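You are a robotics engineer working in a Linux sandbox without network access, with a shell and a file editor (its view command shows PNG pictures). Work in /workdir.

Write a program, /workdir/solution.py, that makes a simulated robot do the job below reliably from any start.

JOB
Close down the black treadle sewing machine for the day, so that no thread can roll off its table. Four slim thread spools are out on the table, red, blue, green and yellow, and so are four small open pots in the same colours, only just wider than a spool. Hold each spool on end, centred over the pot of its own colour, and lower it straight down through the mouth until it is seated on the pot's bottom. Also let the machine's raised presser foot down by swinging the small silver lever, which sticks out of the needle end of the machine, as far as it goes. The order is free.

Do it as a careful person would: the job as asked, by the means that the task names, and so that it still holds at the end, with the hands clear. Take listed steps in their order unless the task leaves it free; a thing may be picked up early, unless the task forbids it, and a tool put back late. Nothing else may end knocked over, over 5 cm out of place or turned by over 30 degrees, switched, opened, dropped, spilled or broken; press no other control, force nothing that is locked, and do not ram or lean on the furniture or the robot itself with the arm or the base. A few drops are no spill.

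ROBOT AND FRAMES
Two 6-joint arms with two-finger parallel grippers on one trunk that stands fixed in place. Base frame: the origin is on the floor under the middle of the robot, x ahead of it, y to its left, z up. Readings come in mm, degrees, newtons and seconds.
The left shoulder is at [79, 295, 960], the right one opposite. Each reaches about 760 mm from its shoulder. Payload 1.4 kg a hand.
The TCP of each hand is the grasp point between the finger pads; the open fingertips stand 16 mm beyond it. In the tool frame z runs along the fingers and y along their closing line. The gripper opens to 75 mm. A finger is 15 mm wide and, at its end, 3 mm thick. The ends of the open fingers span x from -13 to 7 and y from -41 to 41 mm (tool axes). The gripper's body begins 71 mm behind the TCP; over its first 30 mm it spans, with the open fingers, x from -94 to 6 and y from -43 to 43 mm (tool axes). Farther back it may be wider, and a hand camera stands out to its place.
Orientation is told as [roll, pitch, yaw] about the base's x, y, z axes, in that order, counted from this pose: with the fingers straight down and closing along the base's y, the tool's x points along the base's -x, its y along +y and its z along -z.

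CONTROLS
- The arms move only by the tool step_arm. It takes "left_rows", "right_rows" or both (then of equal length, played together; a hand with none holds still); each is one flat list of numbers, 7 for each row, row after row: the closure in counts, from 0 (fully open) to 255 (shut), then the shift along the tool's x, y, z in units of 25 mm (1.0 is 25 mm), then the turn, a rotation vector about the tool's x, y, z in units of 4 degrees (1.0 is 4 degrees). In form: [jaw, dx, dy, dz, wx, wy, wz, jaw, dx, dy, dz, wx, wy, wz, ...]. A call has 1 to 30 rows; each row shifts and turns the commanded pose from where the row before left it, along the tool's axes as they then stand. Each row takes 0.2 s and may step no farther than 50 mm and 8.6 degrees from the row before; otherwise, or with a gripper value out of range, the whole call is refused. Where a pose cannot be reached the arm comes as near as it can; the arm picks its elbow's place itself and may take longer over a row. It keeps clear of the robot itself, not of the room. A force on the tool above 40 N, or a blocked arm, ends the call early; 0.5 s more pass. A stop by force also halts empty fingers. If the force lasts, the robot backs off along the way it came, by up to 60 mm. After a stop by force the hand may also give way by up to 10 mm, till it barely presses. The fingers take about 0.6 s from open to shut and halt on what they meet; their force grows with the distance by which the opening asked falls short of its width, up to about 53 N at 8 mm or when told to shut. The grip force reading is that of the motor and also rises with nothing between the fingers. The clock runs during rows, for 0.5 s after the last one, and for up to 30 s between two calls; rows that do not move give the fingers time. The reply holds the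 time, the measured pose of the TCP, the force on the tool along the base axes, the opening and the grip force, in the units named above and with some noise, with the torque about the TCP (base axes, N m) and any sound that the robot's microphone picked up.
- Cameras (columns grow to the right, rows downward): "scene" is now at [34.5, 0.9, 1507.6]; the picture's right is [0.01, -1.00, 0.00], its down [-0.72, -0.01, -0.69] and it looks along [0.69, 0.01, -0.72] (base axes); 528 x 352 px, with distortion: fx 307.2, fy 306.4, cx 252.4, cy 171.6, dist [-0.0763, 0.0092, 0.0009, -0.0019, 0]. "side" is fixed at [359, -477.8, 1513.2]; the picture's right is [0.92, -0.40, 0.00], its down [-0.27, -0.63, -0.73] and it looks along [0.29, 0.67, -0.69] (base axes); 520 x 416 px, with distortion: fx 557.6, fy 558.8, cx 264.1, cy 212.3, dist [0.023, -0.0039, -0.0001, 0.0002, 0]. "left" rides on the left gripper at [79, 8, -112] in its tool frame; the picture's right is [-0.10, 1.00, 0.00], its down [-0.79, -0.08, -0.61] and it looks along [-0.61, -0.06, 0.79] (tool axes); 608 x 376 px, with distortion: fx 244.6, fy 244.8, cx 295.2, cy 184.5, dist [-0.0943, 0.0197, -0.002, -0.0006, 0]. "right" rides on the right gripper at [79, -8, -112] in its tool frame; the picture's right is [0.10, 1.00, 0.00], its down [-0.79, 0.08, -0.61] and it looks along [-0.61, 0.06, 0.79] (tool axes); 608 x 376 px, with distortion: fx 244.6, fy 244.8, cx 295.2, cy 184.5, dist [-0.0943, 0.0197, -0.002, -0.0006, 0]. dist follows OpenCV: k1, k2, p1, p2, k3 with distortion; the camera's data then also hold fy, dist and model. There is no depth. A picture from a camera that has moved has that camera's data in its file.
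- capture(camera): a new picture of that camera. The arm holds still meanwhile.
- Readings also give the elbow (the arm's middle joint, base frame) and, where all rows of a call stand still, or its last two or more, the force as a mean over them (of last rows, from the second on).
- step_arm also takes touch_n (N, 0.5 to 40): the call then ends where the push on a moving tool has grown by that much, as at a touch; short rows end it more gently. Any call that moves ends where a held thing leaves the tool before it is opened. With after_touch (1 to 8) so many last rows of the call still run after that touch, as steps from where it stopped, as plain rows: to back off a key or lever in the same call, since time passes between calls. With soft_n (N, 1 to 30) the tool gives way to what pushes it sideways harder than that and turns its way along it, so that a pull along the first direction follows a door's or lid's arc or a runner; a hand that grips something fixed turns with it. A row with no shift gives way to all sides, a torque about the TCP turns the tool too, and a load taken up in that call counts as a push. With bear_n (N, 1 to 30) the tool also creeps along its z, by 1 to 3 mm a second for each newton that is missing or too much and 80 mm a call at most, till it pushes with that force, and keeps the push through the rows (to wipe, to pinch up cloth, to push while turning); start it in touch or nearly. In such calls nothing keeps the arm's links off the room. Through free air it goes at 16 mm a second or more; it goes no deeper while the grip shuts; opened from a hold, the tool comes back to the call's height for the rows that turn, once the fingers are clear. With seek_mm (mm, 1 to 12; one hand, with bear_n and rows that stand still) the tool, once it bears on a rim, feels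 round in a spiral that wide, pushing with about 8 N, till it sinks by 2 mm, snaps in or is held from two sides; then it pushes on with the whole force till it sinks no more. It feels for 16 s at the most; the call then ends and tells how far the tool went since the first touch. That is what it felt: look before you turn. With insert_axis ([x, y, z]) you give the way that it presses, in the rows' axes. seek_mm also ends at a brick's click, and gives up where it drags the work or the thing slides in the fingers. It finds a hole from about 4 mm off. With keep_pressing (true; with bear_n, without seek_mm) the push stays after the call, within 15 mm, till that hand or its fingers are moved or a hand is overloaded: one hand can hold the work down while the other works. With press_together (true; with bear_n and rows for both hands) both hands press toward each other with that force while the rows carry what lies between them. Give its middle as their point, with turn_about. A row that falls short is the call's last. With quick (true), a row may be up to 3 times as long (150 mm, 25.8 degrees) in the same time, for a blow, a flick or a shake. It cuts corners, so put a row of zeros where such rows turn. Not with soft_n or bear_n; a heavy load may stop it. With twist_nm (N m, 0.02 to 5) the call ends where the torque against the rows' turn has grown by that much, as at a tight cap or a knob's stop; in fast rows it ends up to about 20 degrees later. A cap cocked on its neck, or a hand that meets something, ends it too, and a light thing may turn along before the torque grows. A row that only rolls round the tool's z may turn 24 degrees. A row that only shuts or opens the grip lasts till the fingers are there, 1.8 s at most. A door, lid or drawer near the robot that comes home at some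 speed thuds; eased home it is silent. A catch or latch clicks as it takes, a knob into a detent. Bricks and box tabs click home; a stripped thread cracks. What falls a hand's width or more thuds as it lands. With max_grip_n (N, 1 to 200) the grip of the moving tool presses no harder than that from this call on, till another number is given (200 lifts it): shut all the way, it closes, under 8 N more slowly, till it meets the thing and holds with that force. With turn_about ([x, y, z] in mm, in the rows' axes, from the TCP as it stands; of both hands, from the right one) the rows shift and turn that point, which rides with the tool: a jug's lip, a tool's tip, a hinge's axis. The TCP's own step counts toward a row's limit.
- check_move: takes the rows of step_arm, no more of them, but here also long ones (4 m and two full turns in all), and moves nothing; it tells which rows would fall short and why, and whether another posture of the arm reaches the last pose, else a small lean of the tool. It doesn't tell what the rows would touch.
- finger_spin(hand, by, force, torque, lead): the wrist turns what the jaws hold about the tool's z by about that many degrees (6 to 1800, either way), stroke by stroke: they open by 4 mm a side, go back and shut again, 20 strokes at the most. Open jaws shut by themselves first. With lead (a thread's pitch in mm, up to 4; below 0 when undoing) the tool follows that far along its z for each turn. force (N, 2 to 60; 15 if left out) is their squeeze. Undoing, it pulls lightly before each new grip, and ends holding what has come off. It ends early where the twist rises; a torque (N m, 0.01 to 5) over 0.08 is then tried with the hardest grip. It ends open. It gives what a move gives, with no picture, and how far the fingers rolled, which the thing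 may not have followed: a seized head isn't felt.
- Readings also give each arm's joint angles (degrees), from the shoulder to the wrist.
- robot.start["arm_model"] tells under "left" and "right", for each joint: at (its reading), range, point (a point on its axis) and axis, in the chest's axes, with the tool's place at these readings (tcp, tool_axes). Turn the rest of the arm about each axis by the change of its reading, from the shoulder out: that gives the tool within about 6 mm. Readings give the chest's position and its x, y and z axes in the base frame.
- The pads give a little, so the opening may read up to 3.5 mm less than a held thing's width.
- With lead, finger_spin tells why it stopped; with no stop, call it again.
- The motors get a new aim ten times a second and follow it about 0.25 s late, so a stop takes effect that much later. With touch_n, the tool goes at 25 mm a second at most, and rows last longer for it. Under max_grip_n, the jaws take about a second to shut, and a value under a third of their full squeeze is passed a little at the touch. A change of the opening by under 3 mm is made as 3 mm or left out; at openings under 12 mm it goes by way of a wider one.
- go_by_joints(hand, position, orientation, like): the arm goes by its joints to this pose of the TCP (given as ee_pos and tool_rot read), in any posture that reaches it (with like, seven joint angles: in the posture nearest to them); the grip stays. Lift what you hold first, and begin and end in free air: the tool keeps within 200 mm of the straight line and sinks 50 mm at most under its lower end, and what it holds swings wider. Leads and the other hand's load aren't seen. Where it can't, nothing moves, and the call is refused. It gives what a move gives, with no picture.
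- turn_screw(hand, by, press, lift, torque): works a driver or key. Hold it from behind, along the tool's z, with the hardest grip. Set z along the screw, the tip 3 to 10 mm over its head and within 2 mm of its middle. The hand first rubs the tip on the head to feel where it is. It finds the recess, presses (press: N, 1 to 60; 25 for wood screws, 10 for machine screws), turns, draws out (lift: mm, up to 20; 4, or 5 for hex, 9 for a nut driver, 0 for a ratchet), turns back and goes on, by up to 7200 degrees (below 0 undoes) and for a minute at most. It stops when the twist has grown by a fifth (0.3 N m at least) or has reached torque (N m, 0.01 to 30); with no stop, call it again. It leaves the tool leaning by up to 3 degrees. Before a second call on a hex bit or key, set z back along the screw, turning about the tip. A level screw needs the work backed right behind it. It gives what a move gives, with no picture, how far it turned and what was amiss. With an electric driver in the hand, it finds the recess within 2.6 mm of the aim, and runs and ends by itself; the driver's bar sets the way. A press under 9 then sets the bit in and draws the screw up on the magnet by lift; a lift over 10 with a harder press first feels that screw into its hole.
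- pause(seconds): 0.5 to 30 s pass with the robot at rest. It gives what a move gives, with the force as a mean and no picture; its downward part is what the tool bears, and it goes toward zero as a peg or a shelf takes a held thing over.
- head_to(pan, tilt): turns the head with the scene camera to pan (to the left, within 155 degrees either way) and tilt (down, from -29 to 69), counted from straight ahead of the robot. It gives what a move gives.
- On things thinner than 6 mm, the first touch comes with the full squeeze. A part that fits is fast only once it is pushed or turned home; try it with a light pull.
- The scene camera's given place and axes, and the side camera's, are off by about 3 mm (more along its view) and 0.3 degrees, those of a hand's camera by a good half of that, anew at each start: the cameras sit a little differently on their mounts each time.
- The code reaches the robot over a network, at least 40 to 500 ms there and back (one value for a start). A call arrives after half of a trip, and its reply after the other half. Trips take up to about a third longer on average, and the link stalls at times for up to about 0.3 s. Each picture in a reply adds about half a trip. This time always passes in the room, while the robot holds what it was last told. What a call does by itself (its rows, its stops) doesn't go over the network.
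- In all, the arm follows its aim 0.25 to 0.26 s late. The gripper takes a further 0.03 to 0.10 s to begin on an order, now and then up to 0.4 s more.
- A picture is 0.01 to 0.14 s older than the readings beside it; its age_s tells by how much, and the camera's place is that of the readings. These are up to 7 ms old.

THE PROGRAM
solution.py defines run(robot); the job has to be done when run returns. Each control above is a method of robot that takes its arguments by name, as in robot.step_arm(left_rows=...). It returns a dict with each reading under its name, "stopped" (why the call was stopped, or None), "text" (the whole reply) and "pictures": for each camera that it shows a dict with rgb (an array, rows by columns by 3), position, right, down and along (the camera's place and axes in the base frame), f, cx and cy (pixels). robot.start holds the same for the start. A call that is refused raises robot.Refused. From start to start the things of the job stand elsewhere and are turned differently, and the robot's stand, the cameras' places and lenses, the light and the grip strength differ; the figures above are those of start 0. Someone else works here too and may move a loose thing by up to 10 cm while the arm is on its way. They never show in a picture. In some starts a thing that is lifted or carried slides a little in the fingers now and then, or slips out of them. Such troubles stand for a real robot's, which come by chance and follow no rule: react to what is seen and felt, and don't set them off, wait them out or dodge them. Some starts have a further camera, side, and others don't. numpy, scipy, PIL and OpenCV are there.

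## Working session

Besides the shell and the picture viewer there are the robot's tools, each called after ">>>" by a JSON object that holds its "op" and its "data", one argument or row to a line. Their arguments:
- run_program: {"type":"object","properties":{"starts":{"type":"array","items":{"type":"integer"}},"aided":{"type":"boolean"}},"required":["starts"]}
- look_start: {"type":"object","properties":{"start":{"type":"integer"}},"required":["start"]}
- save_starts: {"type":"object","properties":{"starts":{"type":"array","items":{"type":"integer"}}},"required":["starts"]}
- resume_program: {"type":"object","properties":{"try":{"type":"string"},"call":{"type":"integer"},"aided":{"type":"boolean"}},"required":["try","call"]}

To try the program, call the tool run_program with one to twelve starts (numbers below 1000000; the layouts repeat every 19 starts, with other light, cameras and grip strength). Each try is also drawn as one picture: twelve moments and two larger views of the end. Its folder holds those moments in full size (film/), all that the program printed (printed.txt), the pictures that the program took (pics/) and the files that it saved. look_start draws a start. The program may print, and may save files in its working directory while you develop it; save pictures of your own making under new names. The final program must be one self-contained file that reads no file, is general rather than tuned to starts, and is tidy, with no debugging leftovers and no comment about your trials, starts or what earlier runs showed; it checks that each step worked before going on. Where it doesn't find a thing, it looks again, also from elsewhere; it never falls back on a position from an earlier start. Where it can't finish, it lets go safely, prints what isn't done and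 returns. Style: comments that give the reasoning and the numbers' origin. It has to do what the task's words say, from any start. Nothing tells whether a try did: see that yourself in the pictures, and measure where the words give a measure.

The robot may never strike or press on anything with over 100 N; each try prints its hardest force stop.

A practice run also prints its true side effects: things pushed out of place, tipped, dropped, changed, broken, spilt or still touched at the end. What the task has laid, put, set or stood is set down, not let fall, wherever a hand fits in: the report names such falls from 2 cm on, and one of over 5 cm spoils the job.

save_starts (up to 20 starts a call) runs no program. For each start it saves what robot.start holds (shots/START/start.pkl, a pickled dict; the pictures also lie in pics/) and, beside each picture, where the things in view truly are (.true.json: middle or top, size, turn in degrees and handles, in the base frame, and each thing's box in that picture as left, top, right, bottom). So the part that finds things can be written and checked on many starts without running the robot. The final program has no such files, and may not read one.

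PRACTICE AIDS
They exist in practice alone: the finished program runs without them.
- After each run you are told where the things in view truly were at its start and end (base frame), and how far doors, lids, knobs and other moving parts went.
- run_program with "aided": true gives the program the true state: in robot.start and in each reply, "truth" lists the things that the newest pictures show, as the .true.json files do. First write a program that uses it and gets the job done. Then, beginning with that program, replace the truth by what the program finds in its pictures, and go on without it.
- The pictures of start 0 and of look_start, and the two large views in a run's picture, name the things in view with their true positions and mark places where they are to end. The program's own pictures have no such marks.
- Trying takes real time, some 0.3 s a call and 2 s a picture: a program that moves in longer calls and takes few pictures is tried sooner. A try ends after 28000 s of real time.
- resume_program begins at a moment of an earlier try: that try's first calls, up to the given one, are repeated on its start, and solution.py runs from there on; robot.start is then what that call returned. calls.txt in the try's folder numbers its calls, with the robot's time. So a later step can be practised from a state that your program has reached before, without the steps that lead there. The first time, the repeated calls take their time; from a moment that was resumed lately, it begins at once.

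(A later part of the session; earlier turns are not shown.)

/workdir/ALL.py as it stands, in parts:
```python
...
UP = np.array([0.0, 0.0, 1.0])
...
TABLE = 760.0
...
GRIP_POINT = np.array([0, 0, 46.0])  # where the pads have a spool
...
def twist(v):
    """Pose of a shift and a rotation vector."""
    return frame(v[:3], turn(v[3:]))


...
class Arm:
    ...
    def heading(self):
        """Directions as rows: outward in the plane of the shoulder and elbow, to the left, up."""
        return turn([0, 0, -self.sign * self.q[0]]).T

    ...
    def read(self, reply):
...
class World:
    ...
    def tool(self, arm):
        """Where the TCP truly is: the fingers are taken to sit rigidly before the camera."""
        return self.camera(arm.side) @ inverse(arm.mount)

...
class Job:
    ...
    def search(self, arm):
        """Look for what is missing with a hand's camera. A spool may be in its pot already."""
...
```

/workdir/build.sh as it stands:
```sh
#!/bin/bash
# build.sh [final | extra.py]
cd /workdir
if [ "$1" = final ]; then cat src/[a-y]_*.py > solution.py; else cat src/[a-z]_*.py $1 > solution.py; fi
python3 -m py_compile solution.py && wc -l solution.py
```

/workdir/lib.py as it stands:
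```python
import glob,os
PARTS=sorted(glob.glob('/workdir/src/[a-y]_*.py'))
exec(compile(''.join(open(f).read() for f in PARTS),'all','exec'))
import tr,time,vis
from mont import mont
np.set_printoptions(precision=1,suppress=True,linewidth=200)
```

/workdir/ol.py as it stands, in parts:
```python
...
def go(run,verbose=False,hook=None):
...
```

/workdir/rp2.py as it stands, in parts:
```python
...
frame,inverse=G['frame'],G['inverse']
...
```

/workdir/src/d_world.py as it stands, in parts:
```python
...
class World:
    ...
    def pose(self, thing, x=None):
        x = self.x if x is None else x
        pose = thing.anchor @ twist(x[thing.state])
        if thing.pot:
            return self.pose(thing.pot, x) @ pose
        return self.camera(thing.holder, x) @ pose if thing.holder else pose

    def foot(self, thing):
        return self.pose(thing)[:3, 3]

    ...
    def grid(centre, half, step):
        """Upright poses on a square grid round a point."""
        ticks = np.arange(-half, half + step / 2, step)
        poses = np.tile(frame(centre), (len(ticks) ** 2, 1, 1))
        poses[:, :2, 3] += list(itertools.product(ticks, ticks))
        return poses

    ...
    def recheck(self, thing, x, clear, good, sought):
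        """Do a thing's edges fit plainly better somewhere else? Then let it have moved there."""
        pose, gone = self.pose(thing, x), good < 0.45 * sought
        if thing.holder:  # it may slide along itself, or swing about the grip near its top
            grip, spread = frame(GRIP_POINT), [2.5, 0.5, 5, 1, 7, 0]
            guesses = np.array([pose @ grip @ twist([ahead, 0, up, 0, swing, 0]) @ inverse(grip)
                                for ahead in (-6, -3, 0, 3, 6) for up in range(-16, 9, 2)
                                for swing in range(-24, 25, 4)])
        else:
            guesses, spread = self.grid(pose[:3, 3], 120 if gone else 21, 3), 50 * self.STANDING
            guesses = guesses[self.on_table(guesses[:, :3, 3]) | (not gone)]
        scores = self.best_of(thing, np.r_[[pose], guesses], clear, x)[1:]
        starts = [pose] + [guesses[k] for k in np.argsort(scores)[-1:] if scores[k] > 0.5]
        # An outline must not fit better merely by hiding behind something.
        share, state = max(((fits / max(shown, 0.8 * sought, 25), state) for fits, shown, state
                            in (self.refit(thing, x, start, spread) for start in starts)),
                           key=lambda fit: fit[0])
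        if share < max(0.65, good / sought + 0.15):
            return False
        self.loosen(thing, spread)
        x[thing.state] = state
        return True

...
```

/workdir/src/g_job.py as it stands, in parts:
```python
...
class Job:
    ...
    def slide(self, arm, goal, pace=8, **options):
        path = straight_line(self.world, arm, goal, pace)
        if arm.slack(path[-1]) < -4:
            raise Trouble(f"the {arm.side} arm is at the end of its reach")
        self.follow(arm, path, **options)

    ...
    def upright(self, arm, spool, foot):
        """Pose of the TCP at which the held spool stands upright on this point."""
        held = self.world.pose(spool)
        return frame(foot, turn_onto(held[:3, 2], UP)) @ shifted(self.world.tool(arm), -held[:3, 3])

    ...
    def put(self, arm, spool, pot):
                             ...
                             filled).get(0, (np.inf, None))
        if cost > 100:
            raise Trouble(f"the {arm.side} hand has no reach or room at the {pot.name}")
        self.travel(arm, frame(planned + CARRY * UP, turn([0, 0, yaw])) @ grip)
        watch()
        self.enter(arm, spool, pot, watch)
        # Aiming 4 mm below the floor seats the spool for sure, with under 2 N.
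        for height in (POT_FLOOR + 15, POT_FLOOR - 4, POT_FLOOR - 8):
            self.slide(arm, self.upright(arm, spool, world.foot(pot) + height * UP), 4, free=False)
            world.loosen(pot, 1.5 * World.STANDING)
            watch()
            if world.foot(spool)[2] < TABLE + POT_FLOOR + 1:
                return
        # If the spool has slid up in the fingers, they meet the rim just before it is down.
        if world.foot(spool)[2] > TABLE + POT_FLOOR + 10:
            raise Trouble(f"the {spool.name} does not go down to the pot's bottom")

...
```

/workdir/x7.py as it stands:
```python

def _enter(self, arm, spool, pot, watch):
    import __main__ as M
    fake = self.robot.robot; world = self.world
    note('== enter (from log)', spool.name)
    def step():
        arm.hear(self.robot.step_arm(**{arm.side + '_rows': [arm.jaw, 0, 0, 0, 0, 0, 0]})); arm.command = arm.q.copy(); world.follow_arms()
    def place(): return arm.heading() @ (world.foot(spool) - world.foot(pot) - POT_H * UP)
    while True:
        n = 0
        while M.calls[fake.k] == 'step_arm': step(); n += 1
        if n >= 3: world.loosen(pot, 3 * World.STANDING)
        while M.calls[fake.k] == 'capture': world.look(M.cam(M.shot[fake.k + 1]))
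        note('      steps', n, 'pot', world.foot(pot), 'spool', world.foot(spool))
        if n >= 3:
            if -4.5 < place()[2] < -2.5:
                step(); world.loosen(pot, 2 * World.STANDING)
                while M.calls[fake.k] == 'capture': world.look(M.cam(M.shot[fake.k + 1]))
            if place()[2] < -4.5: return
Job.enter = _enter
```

View /workdir/v/m1.png

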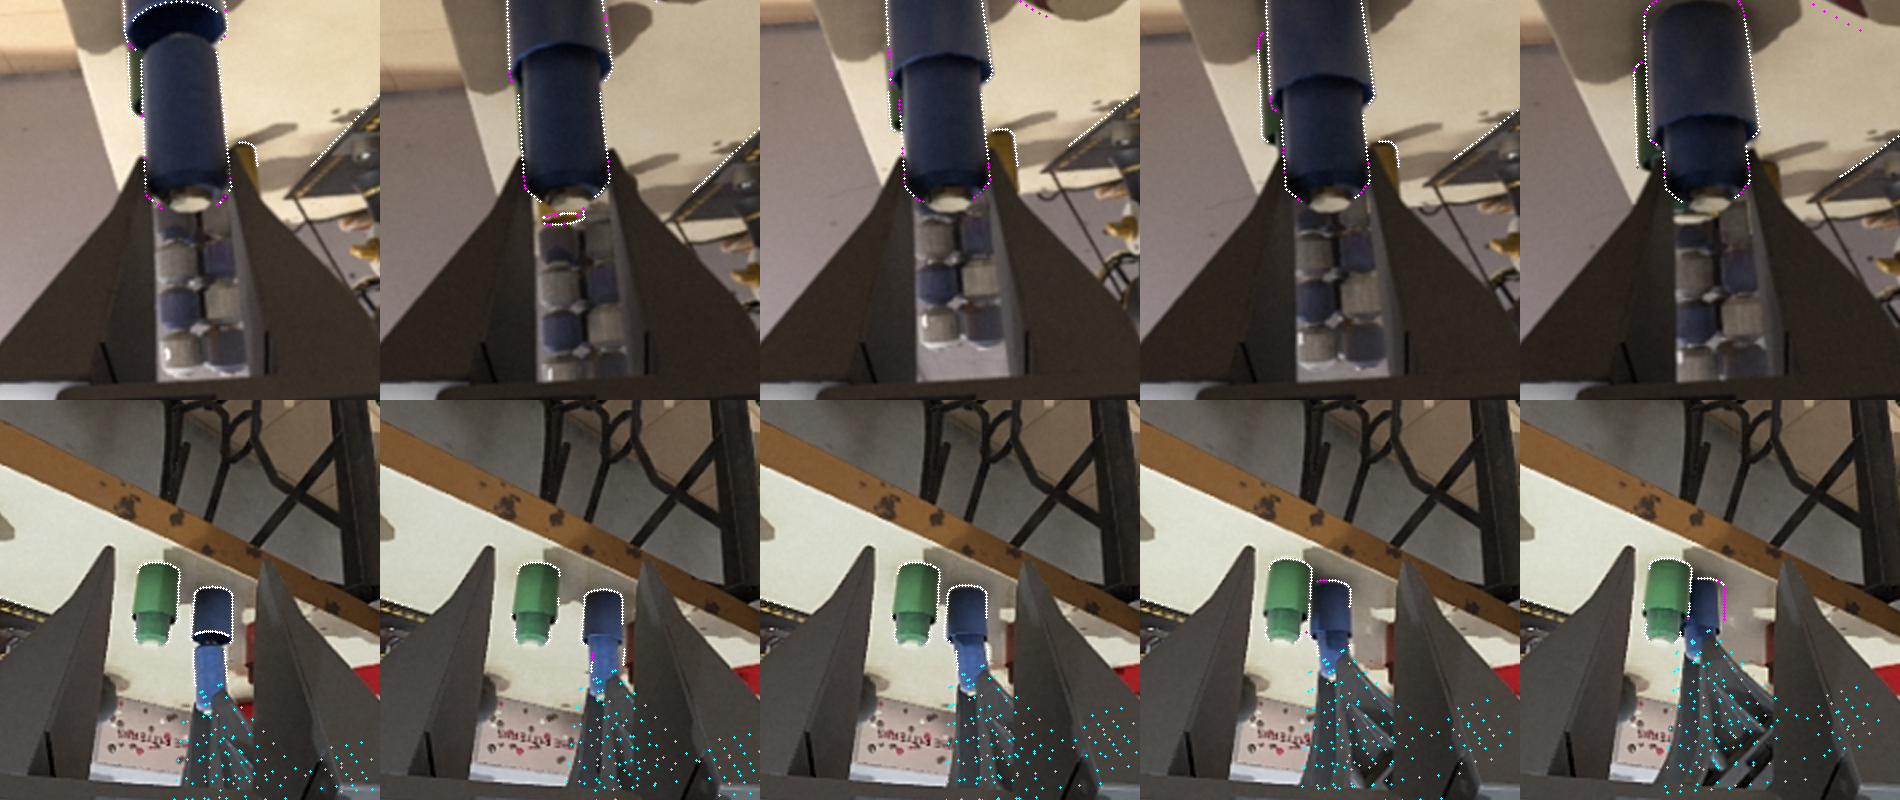

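```bash
cd /workdir; for f in runs/0{19,22,24,25,27}_*/trace.txt; do python3 - "$f" <<'E'
import sys,re
f=sys.argv[1]; prev=None
for l in open(f):
    m=re.search(r'\| rel \[(.*?)\] tilt \[(.*?)\] inhand \[(.*?)\]',l)
    if m:
        rel=[float(x) for x in m.group(1).split()]
        if 'MOVED' in l and abs(rel[0])<15 and abs(rel[1])<15 and rel[2]<12:
            print(f.split('/')[1][:16], l.split()[0], l.split()[2], re.search(r'MOVED \S+',l).group(0), 'rel',rel,'tilt',m.group(2),'inhand',m.group(3),'| before',prev)
        prev=(m.group(1),m.group(2),m.group(3))
E
done | cut -c1-250; cat t50.py | head -30
```

```text
019_start1001 49 left MOVED ['rs'] rel [3.2, 0.4, -18.8] tilt -3.9  0.1 inhand -2.   0.1  1.6 | before ('-0.8  0.1 -7.6', '-4.  -0.9', '-3.5  0.   0.2')
019_start1001 95 right MOVED ['bp'] rel [0.8, -0.5, -11.2] tilt -3.6 -1.2 inhand -1.1  0.5  2.2 | before ('-13.6   3.3 -11.3', '-3.9 -1.2', '-1.1  0.5  2.2')
019_start1001 100 left MOVED ['bs'] rel [1.3, 0.7, -34.7] tilt -1.2 -0.3 inhand 0.1 0.4 3.2 | before (' -0.    0.5 -19.2', '-0.   0.1', '-1.   0.5  2.1')
019_start1001 178 right MOVED ['ys'] rel [12.1, -0.0, 7.4] tilt -16.3  -0.3 inhand -1.3 -0.3  2.7 | before ('-0.2  1.  24.8', '-0.1 -0.1', '-3.3 -0.4  3.1')
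019_start30303 47 left MOVED ['ys'] rel [-0.1, 0.1, -9.7] tilt -4.2 -0.1 inhand -3.6 -0.3  1.8 | before (' 2.4 -0.1  7.4', '-6.5  0. ', '-3.7 -0.3  1.7')
019_start30303 193 left MOVED ['rp'] rel [2.4, -0.4, -34.3] tilt -0.6 -0.2 inhand -0.9 -0.4  1.1 | before ('  0.7  -0.6 -19.6', '-0.1 -0.1', '-0.9 -0.3  1. ')
019_start57791 184 left MOVED ['rp'] rel [4.7, 2.9, 5.9] tilt -7.  -0.2 inhand -0.3  0.2  0.2 | before (' 0.6 -0.1 21.8', '0.2 0. ', '-0.4  0.2  0.3')
019_start812345 190 right MOVED ['ys'] rel [1.2, 0.6, -35.4] tilt -1.  -0.1 inhand -3.9 -0.9  3.  | before (' -0.4   0.2 -19.8', '0.1 0.1', '-5.3 -1.   2.6')
022_start10609 45 right MOVED ['rp'] rel [6.5, -7.0, -1.4] tilt -8.1  1.  inhand -1.4  0.   0.  | before (' 7.2 -2.1 -1.4', '-7.9  1. ', '-1.4  0.  -0. ')
022_start10609 48 left MOVED ['rp'] rel [14.5, -11.1, 5.5] tilt -6.8 -0.2 inhand -1.3  0.1  0.  | before (' 6.5 -7.  -1.4', '-8.1  1. ', '-1.4  0.   0. ')
022_start10609 101 left MOVED ['rs'] rel [1.8, 0.3, -10.0] tilt -6.4 -0.3 inhand -0.3 -0.   0.2 | before ('2.1 1.2 5.4', '-6.6 -0.1', '-1.3 -0.1 -0.7')
022_start10609 104 left MOVED ['gs'] rel [0.6, 0.4, -20.2] tilt -0.7  0.3 inhand -0.2  0.   0.1 | before ('  0.5   0.5 -10. ', '-4.9 -0.5', '-0.5 -0.   0.2')
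022_start10609 167 left MOVED ['bs'] rel [0.8, 0.5, -14.3] tilt -7.  -0.1 inhand 1.8 0.4 2.6 | before ('4.1 0.1 8.5', '-7.1  0.1', '0.  0.4 1.1')
022_start10609 170 left MOVED ['gp'] rel [-0.9, 1.3, -21.1] tilt  0.4 -0.4 inhand 1.3 0.3 3.2 | before ('  0.1   0.6 -14.6', '-5.  -0.3', '1.2 0.4 3.2')
022_start5150 176 right MOVED ['gp'] rel [-0.3, 0.1, -10.7] tilt -4.7 -0.2 inhand -3.8  0.2  2.3 | before (' 4.3 -0.2  7.6', '-7.2 -0.3', '-3.8  0.2  2.2')
022_start6263 181 left MOVED ['rp'] rel [3.3, -0.9, 6.8] tilt -6.8 -0.1 inhand -0.3  0.1  0.9 | before (' 1.  -0.6 24.4', ' 0.  -0.1', '-0.4  0.1  0.9')
022_start6263 195 left MOVED ['bs'] rel [1.0, -0.4, -35.0] tilt -1.4 -0.2 inhand 0.7 0.1 1.5 | before ('  0.1   0.6 -19.2', '0.1 0.1', '-0.1  0.2  0.9')
022_start7377 83 right MOVED ['yp'] rel [5.3, -1.2, 8.6] tilt -7.5  0.2 inhand -1.3 -0.3 -0.3 | before (' 5.2 -1.2  8.5', '-7.3  0.2', '-1.4 -0.3 -0.1')
022_start8481 64 right MOVED ['gs'] rel [2.9, 0.4, 4.7] tilt -6.8  0.1 inhand -1.1  0.1 -1.2 | before ('2.8 0.4 4.5', '-6.7  0.1', '-1.   0.1 -1.1')
022_start8481 182 right MOVED ['ys'] rel [3.2, 0.7, -34.1] tilt -0.9 -0.3 inhand -3.3 -0.1  5.1 | before ('  2.2   0.  -31.6', '-0.9  0.2', '-5.4 -0.2  3.9')
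022_start9090 134 left MOVED ['bs'] rel [-4.8, -1.3, -10.8] tilt 0.6 1.  inhand -3.9  0.2 -0.9 | before (' 3.4 -0.1  4.8', '-6.3  0.3', '-3.8  0.2 -1.6')
022_start9595 49 left MOVED ['gs'] rel [2.8, 0.1, -35.2] tilt -1.2 -0.2 inhand  0.5 -0.   2.9 | before ('  2.4   0.3 -16.2', '-0.1  0.2', '-1.2  0.1  1.4')
022_start9595 94 left MOVED ['bs'] rel [2.9, 0.2, -34.6] tilt -3.  -0.1 inhand -1.   0.1 -0.2 | before ('  0.9   0.2 -18. ', ' 0.  -0.3', '-2.   0.3 -0.5')
022_start9595 177 right MOVED ['yp'] rel [6.1, -0.7, 2.7] tilt -6.5  0.2 inhand -4.4 -0.9  3.9 | before (' 2.3 -3.3  4.1', '-6.1  1.1', '-4.4 -0.9  4. ')
022_start9595 180 right MOVED ['yp'] rel [5.3, -0.4, 1.4] tilt -5.7  0.  inhand -4.3 -0.9  3.6 | before (' 2.  -0.5  3.2', '-6.2  0.3', '-4.3 -0.9  3.6')
024_start1 66 left MOVED ['rs'] rel [1.1, 0.0, -9.8] tilt -4.7  0.2 inhand -0.4  0.2  2.9 | before (' 5.2 -0.3  7.8', '-6.8 -0.2', '-1.   0.   1.8')
024_start14 69 left MOVED ['bs'] rel [3.3, -1.3, 4.5] tilt -6.8  0.6 inhand -2.5  0.1 -0.4 | before (' 2.3  0.5 -1.3', '-6.6 -0.7', '-2.2  0.1  0.1')
024_start14 80 left MOVED ['gs'] rel [-3.2, -0.2, -22.2] tilt 1.9 0.3 inhand -1.4  0.3  0.3 | before (' 0.2 -0.4 -8. ', '-5.2  0.1', '-2.6  0.2 -1. ')
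024_start14 83 left MOVED ['yp'] rel [0.5, -0.9, -33.9] tilt -0.1 -0.2 inhand -1.4  0.3  0.2 | before (' -3.5  -0.2 -22.2', '1.9 0.3', '-1.4  0.3  0.3')
024_start14 128 left MOVED ['ys'] rel [4.3, 0.5, 9.8] tilt -7.2  0.2 inhand  1.   0.1 -1.3 | before (' 5.1  1.2 10.8', '-7.5 -0.2', ' 1.1  0.2 -1.2')
024_start14 325 left MOVED ['rp'] rel [-0.2, -0.8, -10.7] tilt -4.2  0.6 inhand -7.3  0.5  3.  | before (' -0.6  -0.8 -10.6', '-4.1  0.6', '-7.3  0.5  3. ')
024_start17 193 right MOVED ['rp'] rel [0.8, 0.1, -34.0] tilt -0.5  0.1 inhand -0.2 -0.1  1.  | before ('  1.    0.1 -34.1', '-0.5  0.1', '-0.2 -0.1  1. ')
024_start2 82 left MOVED ['gs'] rel [0.9, -0.2, -35.4] tilt 0.4 0.2 inhand -2.6  0.1  6.7 | before (' -0.5  -0.6 -20.3', '0.3 0.4', '-3.3 -0.1  5.5')
024_start5 290 right MOVED ['ys'] rel [-3.6, -0.9, -14.1] tilt -1.3  1.9 inhand -4.  -0.1  3.1 | before ('3.3 0.1 3.1', '-6.2  1.2', '-5.  -0.1  1.8')
025_start0 309 right MOVED ['yp'] rel [5.6, -1.1, 1.4] tilt -6.6  0.2 inhand -6.6 -0.4  3.5 | before ('-2.3 -1.4 20.9', ' 0.6 -0. ', '-6.3 -0.4  3.7')
025_start0 312 right MOVED ['yp'] rel [6.7, 0.1, 3.1] tilt -6.8 -0.1 inhand -6.7 -0.4  3.  | before (' 1.5 -1.4  1.8', '-5.9  0.4', '-6.5 -0.4  3.1')
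025_start10 101 left MOVED ['yp'] rel [2.8, -0.7, -34.1] tilt -0.8 -0.1 inhand  0.2  0.  -0.3 | before ('  1.5  -0.4 -34.1', '-0.8 -0.1', ' 0.2  0.  -0.3')
025_start10 148 right MOVED ['yp'] rel [1.0, -0.4, -33.6] tilt -0.7  0.  inhand -0.6  0.2  2.3 | before ('  0.1  -0.1 -20.2', ' 0.2 -0. ', '-0.6  0.2  2.2')
025_start10 229 right MOVED ['gp'] rel [0.6, -0.1, -20.1] tilt 0.1 0.1 inhand -4.7  0.3  0.3 | before ('  0.   -0.2 -12.2', '-4.3 -0. ', '-4.8  0.3  0.3')
025_start13 138 left MOVED ['rs', rel [2.2, -0.2, -13.2] tilt -5.7 -0.2 inhand 1.9 0.1 2.8 | before (' 3.8 -0.2  7.5', '-6.6  0.1', '0.8 0.  1.6')
025_start13 324 right MOVED ['ys'] rel [9.0, 0.1, 7.5] tilt -14.1  -1.5 inhand -3.1 -0.1  3.5 | before (' 3.  -2.7  8.4', '-6.4  0.3', '-4.7 -0.   4.1')
025_start2 321 right MOVED ['yp'] rel [6.1, 0.3, 4.9] tilt -7.2 -0.2 inhand -6.6 -0.3  2.9 | before ('-1.4  2.1 23.4', ' 0.1 -0.3', '-6.9 -0.2  3. ')
025_start7 102 right MOVED ['bp'] rel [6.4, -1.4, 0.0] tilt -7.2 -1.9 inhand 0.5 0.5 1.3 | before ('3.1 3.  0. ', '-7.3 -1.9', '0.5 0.5 1.3')
025_start9 308 left MOVED ['bp'] rel [1.5, -0.0, -9.8] tilt -4.3  0.7 inhand -2.2 -0.3  3.2 | before (' 1.2 -0.1 -9.7', '-4.3  0.7', '-2.2 -0.3  3.2')
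027_start225655 53 left MOVED ['rs'] rel [2.7, 0.3, -34.8] tilt -2.8 -0.1 inhand -0.9 -0.2  1.2 | before ('  0.4  -0.4 -18.4', '-0.1 -0.2', '-1.4 -0.5  0.1')
027_start225655 140 left MOVED ['bs'] rel [-5.3, -1.3, -12.7] tilt 0.7 1.2 inhand -0.8  0.3  3.2 | before (' 3.3 -0.3  6.1', '-6.5  0.2', '-1.5  0.4  2.1')
import re,glob,sys,numpy as np
n=0;A=[]
for f in sorted(sum((glob.glob(f'runs/{r}_*/trace.txt') for r in sys.argv[1:]),[])):
    L=open(f).read().split('\n')
    for k,l in enumerate(L):
        m=re.search(r'rel \[(.*?)\]',l)
        if not m: continue
        d=np.array([float(x) for x in m.group(1).split()])
        if d[2]<-4.5 and np.hypot(*d[:2])<25 and 'LOOK' not in L[k+1]:
            n+=1; A.append(d)
            if np.hypot(*d[:2])>4.5: print(f[5:-10],l[:230])
A=np.array(A); print(n,A.mean(0),A.std(0))
```

```bash
cd /workdir; grep -n "MOVED \['gs'" -B3 -A3 runs/019_start7129/trace.txt | cut -c1-260 | head -20; echo; grep -h "^134 \|^135 \|^137 \|^138 \|^140 \|^141 " runs/022_start9090/trace.txt | cut -c1-240; echo;  grep -h "^140 \|^141 \|^143 \|^144 \|^146 \|^147 " runs/027_start225655/trace.txt | cut -c1-240; echo; cat ol.py | head -50
```

```text
29-26 LOOK right rs30/31 bs22/22 gs30/31 ys57/63 rp80/80 bp13/25 gp60/62 yp112/131 M23/23 dcam [-0.3 -0.   0.4  0.   0.1  0. ] 0.2s
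30-27 step L 7 {'max_grip_n': 22} t49 [538.9, 92.7, 817.7] F [-0.21, 0.02, -0.09] w 23.6 21.1 
31-28 step L 18  t54 [538.9, 92.4, 878.7] F [-4.8, 2.0, -0.3] w 23.6 20.6 
32:29 LOOK left rs97/105 bs54/56 gs25/25 rp54/54 bp95/121 gp93/93 yp61/61 M34/34 MOVED ['gs'] dcam [ 0.1 -0.1  0.3 -0.   0.1  0. ] | rel [44.5 49.4 22.7] tilt [ 0.2 -0.4] inhand [0.2 0.4 1.5] 0.5s
33-30 LOOK right rs40/42 bs22/22 gs28/30 ys58/63 rp80/80 bp14/27 gp64/65 yp112/131 M22/23 dcam [-0.1  0.1  0.2  0.   0.   0. ] | rel [44.6 49.4 22.6] tilt [-0.4 -0.4] inhand [0.5 0.4 1.2] 0.3s
34-== put left red spool red pot
35-31 go_b L 0  t56 [539.1, 92.6, 879.2] F [6.2, -3.1, 0.9] w 23.6 21.2 
--
73-67 step L 3  t110 [475.9, 60.8, 821.7] F [-2.24, 1.0, -0.07] w 44.5 0.0 
74-68 step L 12  t113 [475.9, 60.6, 853.7] F [0.1, -0.8, -0.5] w 44.5 0.1 
75-== confirm_seated red spool ['left', 'right']
76:69 LOOK left rs17/22 bs62/65 gs22/38 ys19/23 rp77/93 bp48/60 gp38/38 M40/40 MOVED ['gs'] dcam [ 0.2 -0.4 -0.1  0.1 -0.1 -0. ] 0.4s
77-70 LOOK right rs9/9 bs23/24 gs30/31 ys60/63 rp18/18 bp15/27 gp67/67 yp113/132 M22/22 dcam [-0.   0.   0.1  0.   0.  -0. ] 0.2s
78-71 go_b L 0  t117 [475.7, 60.3, 853.9] F [3.4, -1.0, -0.9] w 44.5 0.0 
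79-72 step L 23  t122 [485.4, 143.4, 910.8] F [0.1, 0.2, 0.5] w 44.5 0.0 
80:73 LOOK left rs17/18 bs54/61 gs16/28 ys?6/7 rp84/86 bp73/89 gp73/76 yp28/44 M73/80 MOVED ['gs'] dcam [-1.4  0.8  1.  -0.2 -0.2 -0.2] 0.5s
81-== take right blue spool 27.4 45
82-74 step R 3  t124 [415.5, -168.7, 872.1] F [-1.91, -0.21, -1.08] w 44.0 0.1 
83-75 go_b R 0  t125 [415.4, -168.2, 872.2] F [0.9, 0.2, 0.3] w 44.0 0.1 
--

134 LOOK left bs51/56 ys28/30 bp76/92 yp22/22 M67/67 MOVED ['bs'] dcam [ 0.1  0.7  0.4 -0.2  0.1  0. ] | rel [ -4.8  -1.3 -10.8] tilt [0.6 1. ] inhand [-3.9  0.2 -0.9] 0.3s
135 LOOK right rs9/9 bs13/13 gs11/12 ys41/45 rp21/21 bp42/42 gp29/29 yp75/97 M37/38 dcam [-0.  -0.1 -0.  -0.   0.  -0. ] | rel [ -1.   -1.5 -11.3] tilt [-2.6  1.2] inhand [-3.9  0.2 -0.4] 0.3s
137 LOOK left bs40/45 gs?7/7 ys14/14 bp80/93 gp?6/6 yp20/21 M67/67 dcam [ 0.2 -0.6 -0.   0.1  0.1  0.1] | rel [ -0.8  -1.  -20.2] tilt [ 0.5 -0.3] inhand [-4.   0.3 -0.4] 0.2s
138 LOOK right rs9/9 gs12/12 ys42/45 rp21/22 bp37/37 gp29/29 yp75/97 M37/38 dcam [ 0.  -0.1  0.  -0.   0.  -0. ] | rel [ -0.8  -1.  -20.2] tilt [ 0.5 -0.3] inhand [-3.9  0.3 -0.4] 0.2s
140 LOOK left bs21/27 gs12/12 ys?5/5 bp76/87 yp12/12 M66/66 dcam [-0.1  0.2  0.3 -0.1 -0.1  0. ] | rel [  0.2  -0.9 -34.6] tilt [-0.8 -0.2] inhand [-3.9  0.3 -0.4] 0.2s
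141 LOOK right rs8/9 gs10/11 ys40/45 rp23/24 bp26/26 gp28/28 yp72/95 M37/38 dcam [ 0. -0.  0. -0. -0. -0.] | rel [ -0.   -0.9 -34.5] tilt [-0.8 -0.2] inhand [-3.9  0.3 -0.4] 0.2s

140 LOOK left rs21/25 bs45/54 rp8/13 bp51/91 yp26/35 M78/80 MOVED ['bs'] dcam [ 0.6  0.1 -0.6  0.1 -0.1 -0. ] | rel [ -5.3  -1.3 -12.7] tilt [0.7 1.2] inhand [-0.8  0.3  3.2] 0.5s
141 LOOK right bs14/14 gs12/12 ys50/50 rp16/16 bp42/42 gp37/37 yp78/81 M74/74 dcam [ 0.1  0.2 -0.   0.  -0.  -0. ] | rel [ -0.1  -1.6 -13.4] tilt [-3.3  1.4] inhand [-1.1  0.2  4.5] 0.3s
143 LOOK left rs23/25 bs46/46 gs?0/5 ys18/19 rp14/15 bp56/94 gp14/14 yp32/37 M80/80 dcam [ 1.   0.3 -1.   0.2  0.2  0.1] | rel [ -0.1  -0.9 -19.9] tilt [ 0.1 -0.6] inhand [-1.1  0.2  4.4] 0.3s
144 LOOK right bs9/9 gs12/12 ys50/50 rp16/16 bp39/39 gp38/38 yp76/81 M74/74 dcam [ 0.1  0.1 -0.   0.  -0.   0. ] | rel [  0.2  -1.  -20.1] tilt [ 0.4 -0.6] inhand [-1.5  0.2  4.8] 0.3s
146 LOOK left rs18/25 bs23/25 gs12/12 ys14/14 rp32/32 bp76/95 yp17/31 M79/79 dcam [ 0.5  0.9 -0.3  0.  -0.1 -0. ] | rel [  1.5  -1.3 -35.6] tilt [-0.3  0.3] inhand [-1.6  0.2  4.9] 0.3s
147 LOOK right gs12/12 ys48/48 rp17/17 bp23/23 gp38/38 yp79/82 M74/74 dcam [ 0.1  0.1  0.1  0.  -0.  -0. ] | rel [  1.2  -1.3 -35.5] tilt [-0.3  0.3] inhand [-1.6  0.2  4.8] 0.2s

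"""open-loop replay of the estimator: ol.py RUN... [-v]; prints errors against truth while a spool is held"""
import sys,glob,pickle,numpy as np,os
import replay
from multiprocessing import Pool
def go(run,verbose=False,hook=None):
    G=replay.load(); G['TRACE']='/tmp/ol_%s.txt'%run; globals().update({k:G[k] for k in ('apply','inverse','UP','World','shifted','unit','frame')})
    if os.environ.get('PATCH'): exec(os.environ['PATCH'],G)
    fake=replay.Fake(run); spy=G['Spy'](fake); job=G['Job'](spy); G['JOB']=job; w=job.world; log=fake.log
    while log[fake.k+1][0]!='head_to': n,kw,_=log[fake.k+1]; job.arms['left'].hear(getattr(spy,n)(**kw))
    job.survey(); rows=[]; out=[]; grips=0
    def true(th):
        c=apply(w.pose(th),(28 if th.kind=='spool' else 19)*UP)
        T=[t for t in spy.truth if t['name']==('thread spool' if th.kind=='spool' else 'bead pot')]
        t=min(T,key=lambda t:np.linalg.norm(t['centre']-c),default=None)
        return t if t is not None and np.linalg.norm(t['centre']-c)<22 else None
    while fake.k+1<len(log):
        n,kw,r=log[fake.k+1]
        if isinstance(r,str): fake.k+=1; spy.n+=1; continue
        if n=='capture':
            seen,missing=w.look(kw['camera'])
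            if hook: hook(G,job,w,spy)
            for c,s in w.spools.items():
                if s.holder and true(s) and w.pots[c].anchor is not None and true(w.pots[c]):
                    p=w.pots[c]; ts,tp=true(s),true(p); tool=w.tool(job.arms[s.holder]); o=unit(tool[:3,2]*[1,1,0]); B=np.array([o,np.cross(UP,o),UP])
                    rel=apply(w.pose(s),28*UP)-apply(w.pose(p),19*UP); err=B@(rel-(np.array(ts['centre'])-tp['centre']))
                    tilt=np.degrees(B[:2]@w.pose(s)[:3,2])
                    th=apply(inverse(tool),apply(w.pose(s),28*UP)-B.T@err)
                    rows.append([grips,spy.n,kw['camera']==s.holder,np.hypot(*rel[:2]),rel[2]+19-28-38,*err,*tilt,ts.get('tilt',np.nan),*th,s in w.moved,p in w.moved,s in seen,s in missing])
                    if verbose: print(spy.n,kw['camera'],c,w.counts.get(s),'MOVED'*(s in w.moved),'POT'*(p in w.moved),'h %.1f'%rows[-1][4],'err',err,'tilt',tilt,ts.get('tilt'),'true in hand',th)
            continue
        job.arms['left'].hear(getattr(spy,n)(**kw)); w.follow_arms()
        if n=='step_arm':
            side='left' if 'left_rows' in kw else 'right'; arm=job.arms[side]; jaw=kw[side+'_rows'][-7]; s=job.load(arm)
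            if jaw==255 and not s and kw.get('max_grip_n'):
                s=min((t for t in w.spools.values() if t.anchor is not None),key=lambda t:np.linalg.norm(w.foot(t)+50*UP-w.tool(arm)[:3,3]))
                if np.linalg.norm(w.foot(s)+50*UP-w.tool(arm)[:3,3])<25 and arm.opening>17:
                    grips+=1
                    if hasattr(job,'gripped'): job.gripped(arm,s)
                    else: w.attach(s,side); w.loosen(s,[0.7,2.5,0.7,2,1,0])
            elif s and (jaw<200 or arm.opening<15):
                p=w.pots[s.colour]
                if arm.opening<15: s.anchor=s.holder=None
                elif np.linalg.norm((w.foot(s)-w.foot(p))[:2])<10: w.seat(s)
                else: w.place(s,frame(np.r_[w.foot(s)[:2],760]),3*World.STANDING)
            elif s:
                p=w.pots[s.colour]
                if p.anchor is not None and np.linalg.norm((w.foot(s)-w.foot(p))[:2])<15 and min(w.foot(s)[2],getattr(s,'lastz',1e9))<760+39.5: w.loosen(p,1.0*World.STANDING)
                s.lastz=w.foot(s)[2]
    lv=[t for t in spy.truth if 'lever' in t['name']]
    if lv: print('DRIFT',run,(w.foot(w.machine)-lv[0]['pivot'])[:2].round(1),flush=True)
```

```bash
cd /workdir; grep "LOOK" runs/019_start7129/trace.txt | awk '/inhand/' | python3 -c "
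import sys,re
for l in sys.stdin:
    v=[float(x) for x in re.search(r'inhand \[(.*?)\]',l).group(1).split()]
    if abs(v[2])>7: print(l[:250].rstrip())
" | head -4
echo; for f in runs/0{19,22,24,25,27}_*/trace.txt; do python3 - "$f" <<'E'
import sys,re
f=sys.argv[1]; prev=None; held=None
for l in open(f):
    m=re.search(r'== take \w+ (\w)',l)
    if m: held=m.group(1)+'s'; prev=None
    m=re.search(r'\| rel \[(.*?)\] tilt \[(.*?)\] inhand \[(.*?)\]',l)
    if m:
        t=[float(x) for x in m.group(2).split()]; rel=[float(x) for x in m.group(1).split()]
        mv=re.search(r'MOVED (\[.*?\])',l)
        if mv and held in mv.group(1) and rel[2]>12:
            print(f.split('/')[1][:16], l.split()[0], l.split()[2], re.search(held+r'\S+',l).group(0),'rel',rel,'tilt',m.group(2),'inhand',m.group(3),'| before',prev)
        prev=(m.group(2),m.group(3))
E
done | cut -c1-200
```

```text
139 LOOK right gs102/107 ys95/99 M73/74 MOVED ['gs'] dcam [ 0.3 -0.6 -0.7  0.3  0.1  0.1] | rel [56.  25.8  3.3] tilt [-2.3 -1.3] inhand [ 7.7 -0.2 10.9] 0.3s
140 LOOK left rs19/22 bs15/15 gs49/51 ys36/39 rp27/27 bp!12/62 gp86/87 yp54/58 M76/78 dcam [-0.  -0.   0.1 -0.  -0.   0. ] | rel [54.2 25.2  3.3] tilt [2.3 0.2] inhand [ 5.9 -0.1 13. ] 0.4s
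144 LOOK right gs102/107 ys55/60 gp71/73 yp76/84 M70/70 dcam [ 0.3 -0.9 -0.3 -0.   0.2 -0.1] | rel [ 0.9  2.7 23.4] tilt [-0.1 -0.1] inhand [ 5.8 -0.2 13. ] 0.2s
145 LOOK left rs19/22 bs14/14 gs58/59 ys50/54 rp26/27 bp!17/62 gp87/87 yp32/34 M75/78 dcam [-0.  -0.   0.2 -0.  -0.   0. ] | rel [ 1.3  2.8 23.5] tilt [-1.4 -0.1] inhand [ 6.3 -0.2 12.3] 0.4s

025_start9 214 left gs83/107 rel [2.4, 2.0, 22.4] tilt -5.3 -1.7 inhand -1.4  0.1  3.2 | before ('0.1 0.7', '-2.7 -0.1  3.3')
```

```bash
cd /workdir; rm -rf src_bak6; cp -r src src_bak6; python3 - <<'E'
p='src/d_world.py'; s=open(p).read()
old=s[s.index("        if thing.holder:  # it may slide along itself, or swing"):s.index("        else:\n            guesses, spread = self.grid(pose[:3, 3], 120")]
new='''        if thing.holder and gone:  # it may have slid, or swung about the grip near its top
            grip, spread = frame(GRIP_POINT), [2.5, 0.5, 5, 1, 7, 0]
            guesses = np.array([pose @ grip @ twist([ahead, 0, up, 0, swing, 0]) @ inverse(grip)
                                for ahead in (-6, -3, 0, 3, 6) for up in range(-16, 9, 2)
                                for swing in range(-24, 25, 4)])
        elif thing.holder:  # only a slide is sought: its facets alone can look like a swing
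            guesses = np.array([pose @ frame(up * UP) for up in range(-16, 9)])
            spread = [1, 0.5, 5, 0.5, 1.5, 0]
'''
s=s.replace(old,new); open(p,'w').write(s)
p='src/g_job.py'; s=open(p).read()
old='''            self.slide(arm, self.upright(arm, spool, world.foot(pot) + height * UP), 4, free=False)
'''
new='''            # The foot is in the pot, so a greater offset could only be an error of the estimate.
            x, y, _ = world.foot(spool) + np.clip(world.foot(pot) - world.foot(spool), -2, 2)
            self.slide(arm, self.upright(arm, spool, [x, y, TABLE + height]), 4, free=False)
'''
assert old in s
s=s.replace(old,new); open(p,'w').write(s)
E
export OMP_NUM_THREADS=1
timeout 550 python3 rp2.py runs/026_start225655 runs/027_start225655/log.pkl 161 x7.py; grep "LOOK" replay.txt | tail -8 | cut -c1-230; 
for r in 027_start225655:147 022_start9090:141; do echo $r; timeout 200 python3 replay.py ${r%:*} ${r#*:};  grep "LOOK" replay.txt | tail -6 | cut -c1-230; done
```

```text
diverged at 157 capture runs/026_start225655/pics/187_left.png step_arm None
143 LOOK left rs16/18 bs71/81 ys11/11 bp99/117 gp24/24 M78/80 dcam [ 0.6  0.1 -0.2  0.   0.   0.1] | rel [ 2.7 -0.9  4.3] tilt [-7.1 -0.7] inhand [-2.9  0.3 -1. ] 0.2s
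144 LOOK right bs24/24 gs10/10 ys44/44 bp68/68 gp36/36 yp71/73 M22/22 dcam [ 0.1  0.1  0.   0.  -0.  -0. ] | rel [ 2.8 -0.9  4.3] tilt [-7.2 -0.7] inhand [-2.9  0.3 -1. ] 0.2s
146 LOOK left rs17/21 bs68/79 ys12/13 bp93/117 gp22/22 M78/80 dcam [ 0.2  0.1 -0.  -0.  -0.   0.1] | rel [ 2.8 -0.1  4. ] tilt [-7.2 -0.9] inhand [-3.   0.3 -1. ] 0.2s
147 LOOK right bs24/24 gs10/10 ys44/44 bp68/68 gp36/36 yp70/72 M22/22 dcam [ 0.   0.1  0.   0.  -0.  -0. ] | rel [ 2.8 -0.1  4. ] tilt [-7.3 -0.9] inhand [-3.   0.3 -1. ] 0.2s
151 LOOK left rs22/26 bs33/55 rp20/20 bp49/94 gp?6/7 yp9/15 M79/80 dcam [ 0.4  0.2  0.  -0.  -0.1  0.1] | rel [-0.6 -0.1 -8.6] tilt [-5.6 -0.7] inhand [-3.1  0.3 -1.1] 0.3s
152 LOOK right bs13/13 gs10/10 ys44/44 bp40/41 gp24/24 yp70/73 M22/22 dcam [ 0.   0.1  0.1  0.  -0.  -0. ] | rel [-0.5 -0.1 -8.7] tilt [-5.5 -0.7] inhand [-3.1  0.3 -1.1] 0.2s
154 LOOK left rs18/26 bs47/56 ys19/19 rp14/14 bp79/95 gp14/14 M79/80 MOVED ['bp'] dcam [ 0.1  0.5  0.3 -0.   0.  -0. ] | rel [-1.6  0.1 -9.5] tilt [-13.1  -0.4] inhand [-3.3  0.3 -1.2] 0.4s
155 LOOK right bs13/13 gs10/10 ys44/44 bp42/42 gp24/24 yp69/72 M22/22 dcam [-0.   0.1  0.   0.   0.  -0. ] | rel [-0.8 -0.  -9.6] tilt [-13.4  -0.4] inhand [-3.4  0.3 -1.2] 0.2s
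027_start225655:147
140 LOOK left rs22/25 bs33/53 rp9/13 bp53/94 yp25/33 M78/80 dcam [ 0.5  0.1 -0.5  0.1 -0.1 -0. ] | rel [ -0.2  -0.6 -11.3] tilt [-4.5  0.3] inhand [-1.5  0.4  2.2] 0.2s
141 LOOK right bs13/13 gs12/12 ys50/50 rp16/16 bp44/44 gp37/37 yp78/81 M74/74 dcam [ 0.1  0.2 -0.   0.  -0.  -0. ] | rel [  0.   -0.6 -11.3] tilt [-4.5  0.3] inhand [-1.5  0.3  2.3] 0.2s
143 LOOK left rs24/26 bs44/48 ys18/19 rp14/16 bp54/94 gp14/14 yp32/37 M80/80 dcam [ 1.   0.2 -1.   0.2  0.2  0.1] | rel [ -0.   -0.3 -18.1] tilt [-0.9 -1.2] inhand [-1.5  0.3  2.4] 0.2s
144 LOOK right bs9/9 gs12/12 ys50/50 rp16/16 bp37/37 gp38/38 yp76/81 M74/74 dcam [ 0.1  0.1 -0.   0.  -0.   0. ] | rel [  0.4  -0.3 -18.3] tilt [-1.  -1.2] inhand [-1.6  0.3  2.6] 0.2s
146 LOOK left rs18/25 bs23/27 gs12/12 ys14/14 rp30/30 bp74/94 yp18/31 M79/79 dcam [ 0.4  0.9 -0.3  0.  -0.  -0. ] | rel [  1.6  -0.6 -33.9] tilt [-1.7 -0.3] inhand [-1.6  0.3  2.7] 0.2s
147 LOOK right gs12/12 ys48/48 rp18/18 bp21/21 gp38/38 yp79/82 M74/74 dcam [ 0.1  0.1  0.1  0.  -0.  -0. ] | rel [  1.3  -0.6 -33.9] tilt [-1.7 -0.2] inhand [-1.6  0.3  2.7] 0.1s
022_start9090:141
134 LOOK left bs48/55 ys28/30 bp75/93 yp22/22 M67/67 MOVED ['bs'] dcam [ 0.1  0.7  0.4 -0.2  0.1  0. ] | rel [ -1.1  -1.1 -10.8] tilt [-3.6  0.7] inhand [-3.5  0.1 -1.1] 0.4s
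135 LOOK right rs9/9 bs12/12 gs11/12 ys39/45 rp21/21 bp42/42 gp29/29 yp75/97 M37/38 dcam [-0.  -0.1 -0.  -0.  -0.  -0. ] | rel [ -0.5  -1.1 -11. ] tilt [-3.7  0.7] inhand [-3.6  0.1 -0.9] 0.3s
137 LOOK left bs40/46 gs?6/6 ys14/14 bp80/93 gp?6/6 yp20/21 M67/67 dcam [ 0.2 -0.5 -0.   0.1  0.1  0.1] | rel [ -0.1  -0.7 -20. ] tilt [-0.9 -0.7] inhand [-3.5  0.2 -0.9] 0.2s
138 LOOK right rs9/9 bs?5/5 gs12/12 ys42/45 rp21/22 bp36/36 gp29/29 yp75/97 M37/38 dcam [ 0.  -0.1  0.  -0.   0.  -0. ] | rel [ -0.2  -0.7 -20. ] tilt [-0.9 -0.7] inhand [-3.5  0.2 -0.9] 0.3s
140 LOOK left bs23/27 gs12/12 ys?5/5 bp75/87 yp12/12 M66/66 dcam [-0.1  0.1  0.3 -0.1 -0.1  0.1] | rel [  0.6  -0.6 -34.3] tilt [-2.  -0.6] inhand [-3.5  0.2 -0.9] 0.2s
141 LOOK right rs8/9 gs10/11 ys41/45 rp23/24 bp21/21 gp28/28 yp73/95 M37/38 dcam [ 0. -0.  0. -0. -0. -0.] | rel [  0.5  -0.6 -34.3] tilt [-2.  -0.6] inhand [-3.5  0.2 -0.9] 0.2s
```

```bash
cd /workdir; sed -n 50,80p ol.py; cat > t51.py <<'E'
import ol,sys
def hook(G,job,w,spy):
    for s in w.spools.values():
        if s.holder and int(sys.argv[2])<=spy.n<=int(sys.argv[3]):
            arm=job.arms[s.holder]
            print(spy.n,w.name,s.name,w.counts.get(s),'MOVED'*(s in w.moved),'tilt',G['np'].degrees(arm.heading()[:2]@w.pose(s)[:3,2]),'inhand',G['apply'](G['inverse'](w.tool(arm))@w.pose(s),56*G['UP']))
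ol.go(sys.argv[1],hook=hook)
E
OMP_NUM_THREADS=1 timeout 400 python3 t51.py 019_start7129 135 175 2>&1 | tail -22;  OMP_NUM_THREADS=1 timeout 400 python3 t51.py 019_start1001 170 190 2>&1 | tail -14
```

```text
    if lv: print('DRIFT',run,(w.foot(w.machine)-lv[0]['pivot'])[:2].round(1),flush=True)
    return np.array(rows,float)
if __name__=='__main__':
    runs=[os.path.basename(d) for a in sys.argv[1:] if a[0]!='-' for d in sorted(glob.glob(f'runs/{a}*' if a.isdigit() else f'runs/{a}'))]
    if '-v' in sys.argv: go(runs[0],True); sys.exit()
    np.set_printoptions(precision=1,suppress=True,linewidth=200); allr=[]
    with Pool(2) as pool: res=pool.map(go,runs)
    for run,R in zip(runs,res):
        for g in sorted(set(R[:,0])) if len(R) else []:
            r=R[R[:,0]==g]; near=r[(r[:,3]<15)&(r[:,4]>2)&(r[:,4]<14)&(r[:,2]==0)]
            if not len(near): continue
            dt=near[:,10]-np.hypot(near[:,8],near[:,9]); allr.append(np.c_[near[:,5:8],dt][:8])
            print(run,int(r[0,1]),'n',len(near),'err',near[:,5:8].mean(0),'sd',near[:,5:8].std(0),'tilt true-est %.1f'%dt.mean(),'moved',r[r[:,14]>0,1].astype(int),'pot',r[r[:,15]>0,1].astype(int),'unseen',int((r[:,16]==0).sum()),'inhand range',np.ptp(r[:,11:14],axis=0))
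    A=np.vstack(allr); np.set_printoptions(precision=2); print('mean',A.mean(0),'sd',A.std(0),'rms',np.sqrt((A**2).mean(0)))
139 right green spool (104, 107) MOVED tilt [ 0.4 -0.5] inhand [ 6.9 -0.2 11.7]
140 left green spool (50, 52)  tilt [ 1.5 -0.1] inhand [ 6.4 -0.2 12.4]
144 right green spool (101, 107)  tilt [-1.  -0.1] inhand [ 6.3 -0.2 12.2]
145 left green spool (59, 60)  tilt [-1.5 -0.2] inhand [ 6.5 -0.2 12. ]
147 right green spool (90, 95)  tilt [-7.   0.4] inhand [ 6.4 -0.2 11.9]
148 left green spool (48, 48)  tilt [-7.2  0.4] inhand [ 6.4 -0.2 11.9]
150 right green spool (88, 90)  tilt [-6.9 -0.1] inhand [ 6.4 -0.2 11.9]
151 left green spool (46, 46)  tilt [-6.9 -0.1] inhand [ 6.4 -0.2 12. ]
155 right green spool (60, 62)  tilt [-4.4 -0. ] inhand [ 6.4 -0.2 11.9]
156 left green spool (29, 29)  tilt [-4.3 -0.1] inhand [ 6.4 -0.2 12. ]
158 right green spool (41, 46)  tilt [0.3 0.2] inhand [ 6.5 -0.2 11.9]
159 left green spool (19, 19)  tilt [0.3 0.2] inhand [ 6.5 -0.2 12. ]
161 right green spool (27, 28)  tilt [-0.5 -0.1] inhand [ 6.5 -0.1 12. ]
162 left green spool (8, 8)  tilt [-0.5 -0.1] inhand [ 6.6 -0.1 12. ]
171 right yellow spool (95, 107)  tilt [-0.1 -0.3] inhand [-3.4 -0.3  3.3]
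172 left yellow spool (27, 27)  tilt [-0.2 -0.3] inhand [-3.5 -0.4  3.2]
175 right yellow spool (81, 107)  tilt [-0.4 -0.1] inhand [-3.1 -0.4  3.2]
176 left yellow spool (22, 29)  tilt [-0.1 -0.1] inhand [-3.3 -0.4  3. ]
178 right yellow spool (76, 107)  tilt [-7.4  0.1] inhand [-3.1 -0.4  3. ]
179 left yellow spool (19, 24)  tilt [-7.5  0.1] inhand [-3.2 -0.4  2.8]
183 right yellow spool (59, 65) MOVED tilt [-4.9  0.8] inhand [-1.5 -0.2  3.7]
184 left yellow spool (12, 13)  tilt [-4.9  0.7] inhand [-1.4 -0.2  3.5]
186 right yellow spool (41, 51)  tilt [4.8 0.2] inhand [-1.5 -0.2  3.4]
187 left yellow spool (5, 5)  tilt [4.9 0.2] inhand [-1.3 -0.2  3.1]
189 right yellow spool (28, 34)  tilt [3.8 0.4] inhand [-1.4 -0.2  3.2]
190 left yellow spool None  tilt [3.8 0.4] inhand [-1.3 -0.2  3.1]
```

```bash
cd /workdir; ./build.sh final; awk 'length>100' solution.py | wc -l; diff final_v2.py solution.py; cp solution.py final_v3.py; OMP_NUM_THREADS=1 timeout 550 python3 mock.py 2 10 2>&1 | tail -6 | cut -c1-200; cmp solution.py final_v3.py && echo same; python3 -c "print([(n,n%19) for n in (347496,100100,432215,394244,769991,23208,761119,863161,900183,101208,461476,400117,886160,147765)])"
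```

```text
1697 solution.py
0
809c809
<         if thing.holder:  # it may slide along itself, or swing about the grip near its top
---
>         if thing.holder and gone:  # it may have slid, or swung about the grip near its top
813a814,816
>         elif thing.holder:  # only a slide is sought: its facets alone can look like a swing
>             guesses = np.array([pose @ frame(up * UP) for up in range(-16, 9)])
>             spread = [1, 0.5, 5, 0.5, 1.5, 0]
1517c1520,1522
<             self.slide(arm, self.upright(arm, spool, world.foot(pot) + height * UP), 4, free=False)
---
>             # The foot is in the pot, so a greater offset could only be an error of the estimate.
>             x, y, _ = world.foot(spool) + np.clip(world.foot(pot) - world.foot(spool), -2, 2)
>             self.slide(arm, self.upright(arm, spool, [x, y, TABLE + height]), 4, free=False)
2 sim 372 {'red': 1, 'blue': 1, 'green': 1, 'yellow': 1} -12.0 11s
10 sim 380 {'red': 1, 'blue': 1, 'green': 1, 'yellow': 1} -15.0 13s
set down [581.   2. 822.] [581. -28. 760.]
search ok
same
[(347496, 5), (100100, 8), (432215, 3), (394244, 13), (769991, 16), (23208, 9), (761119, 17), (863161, 10), (900183, 1), (101208, 14), (461476, 4), (400117, 15), (886160, 0), (147765, 2)]
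```

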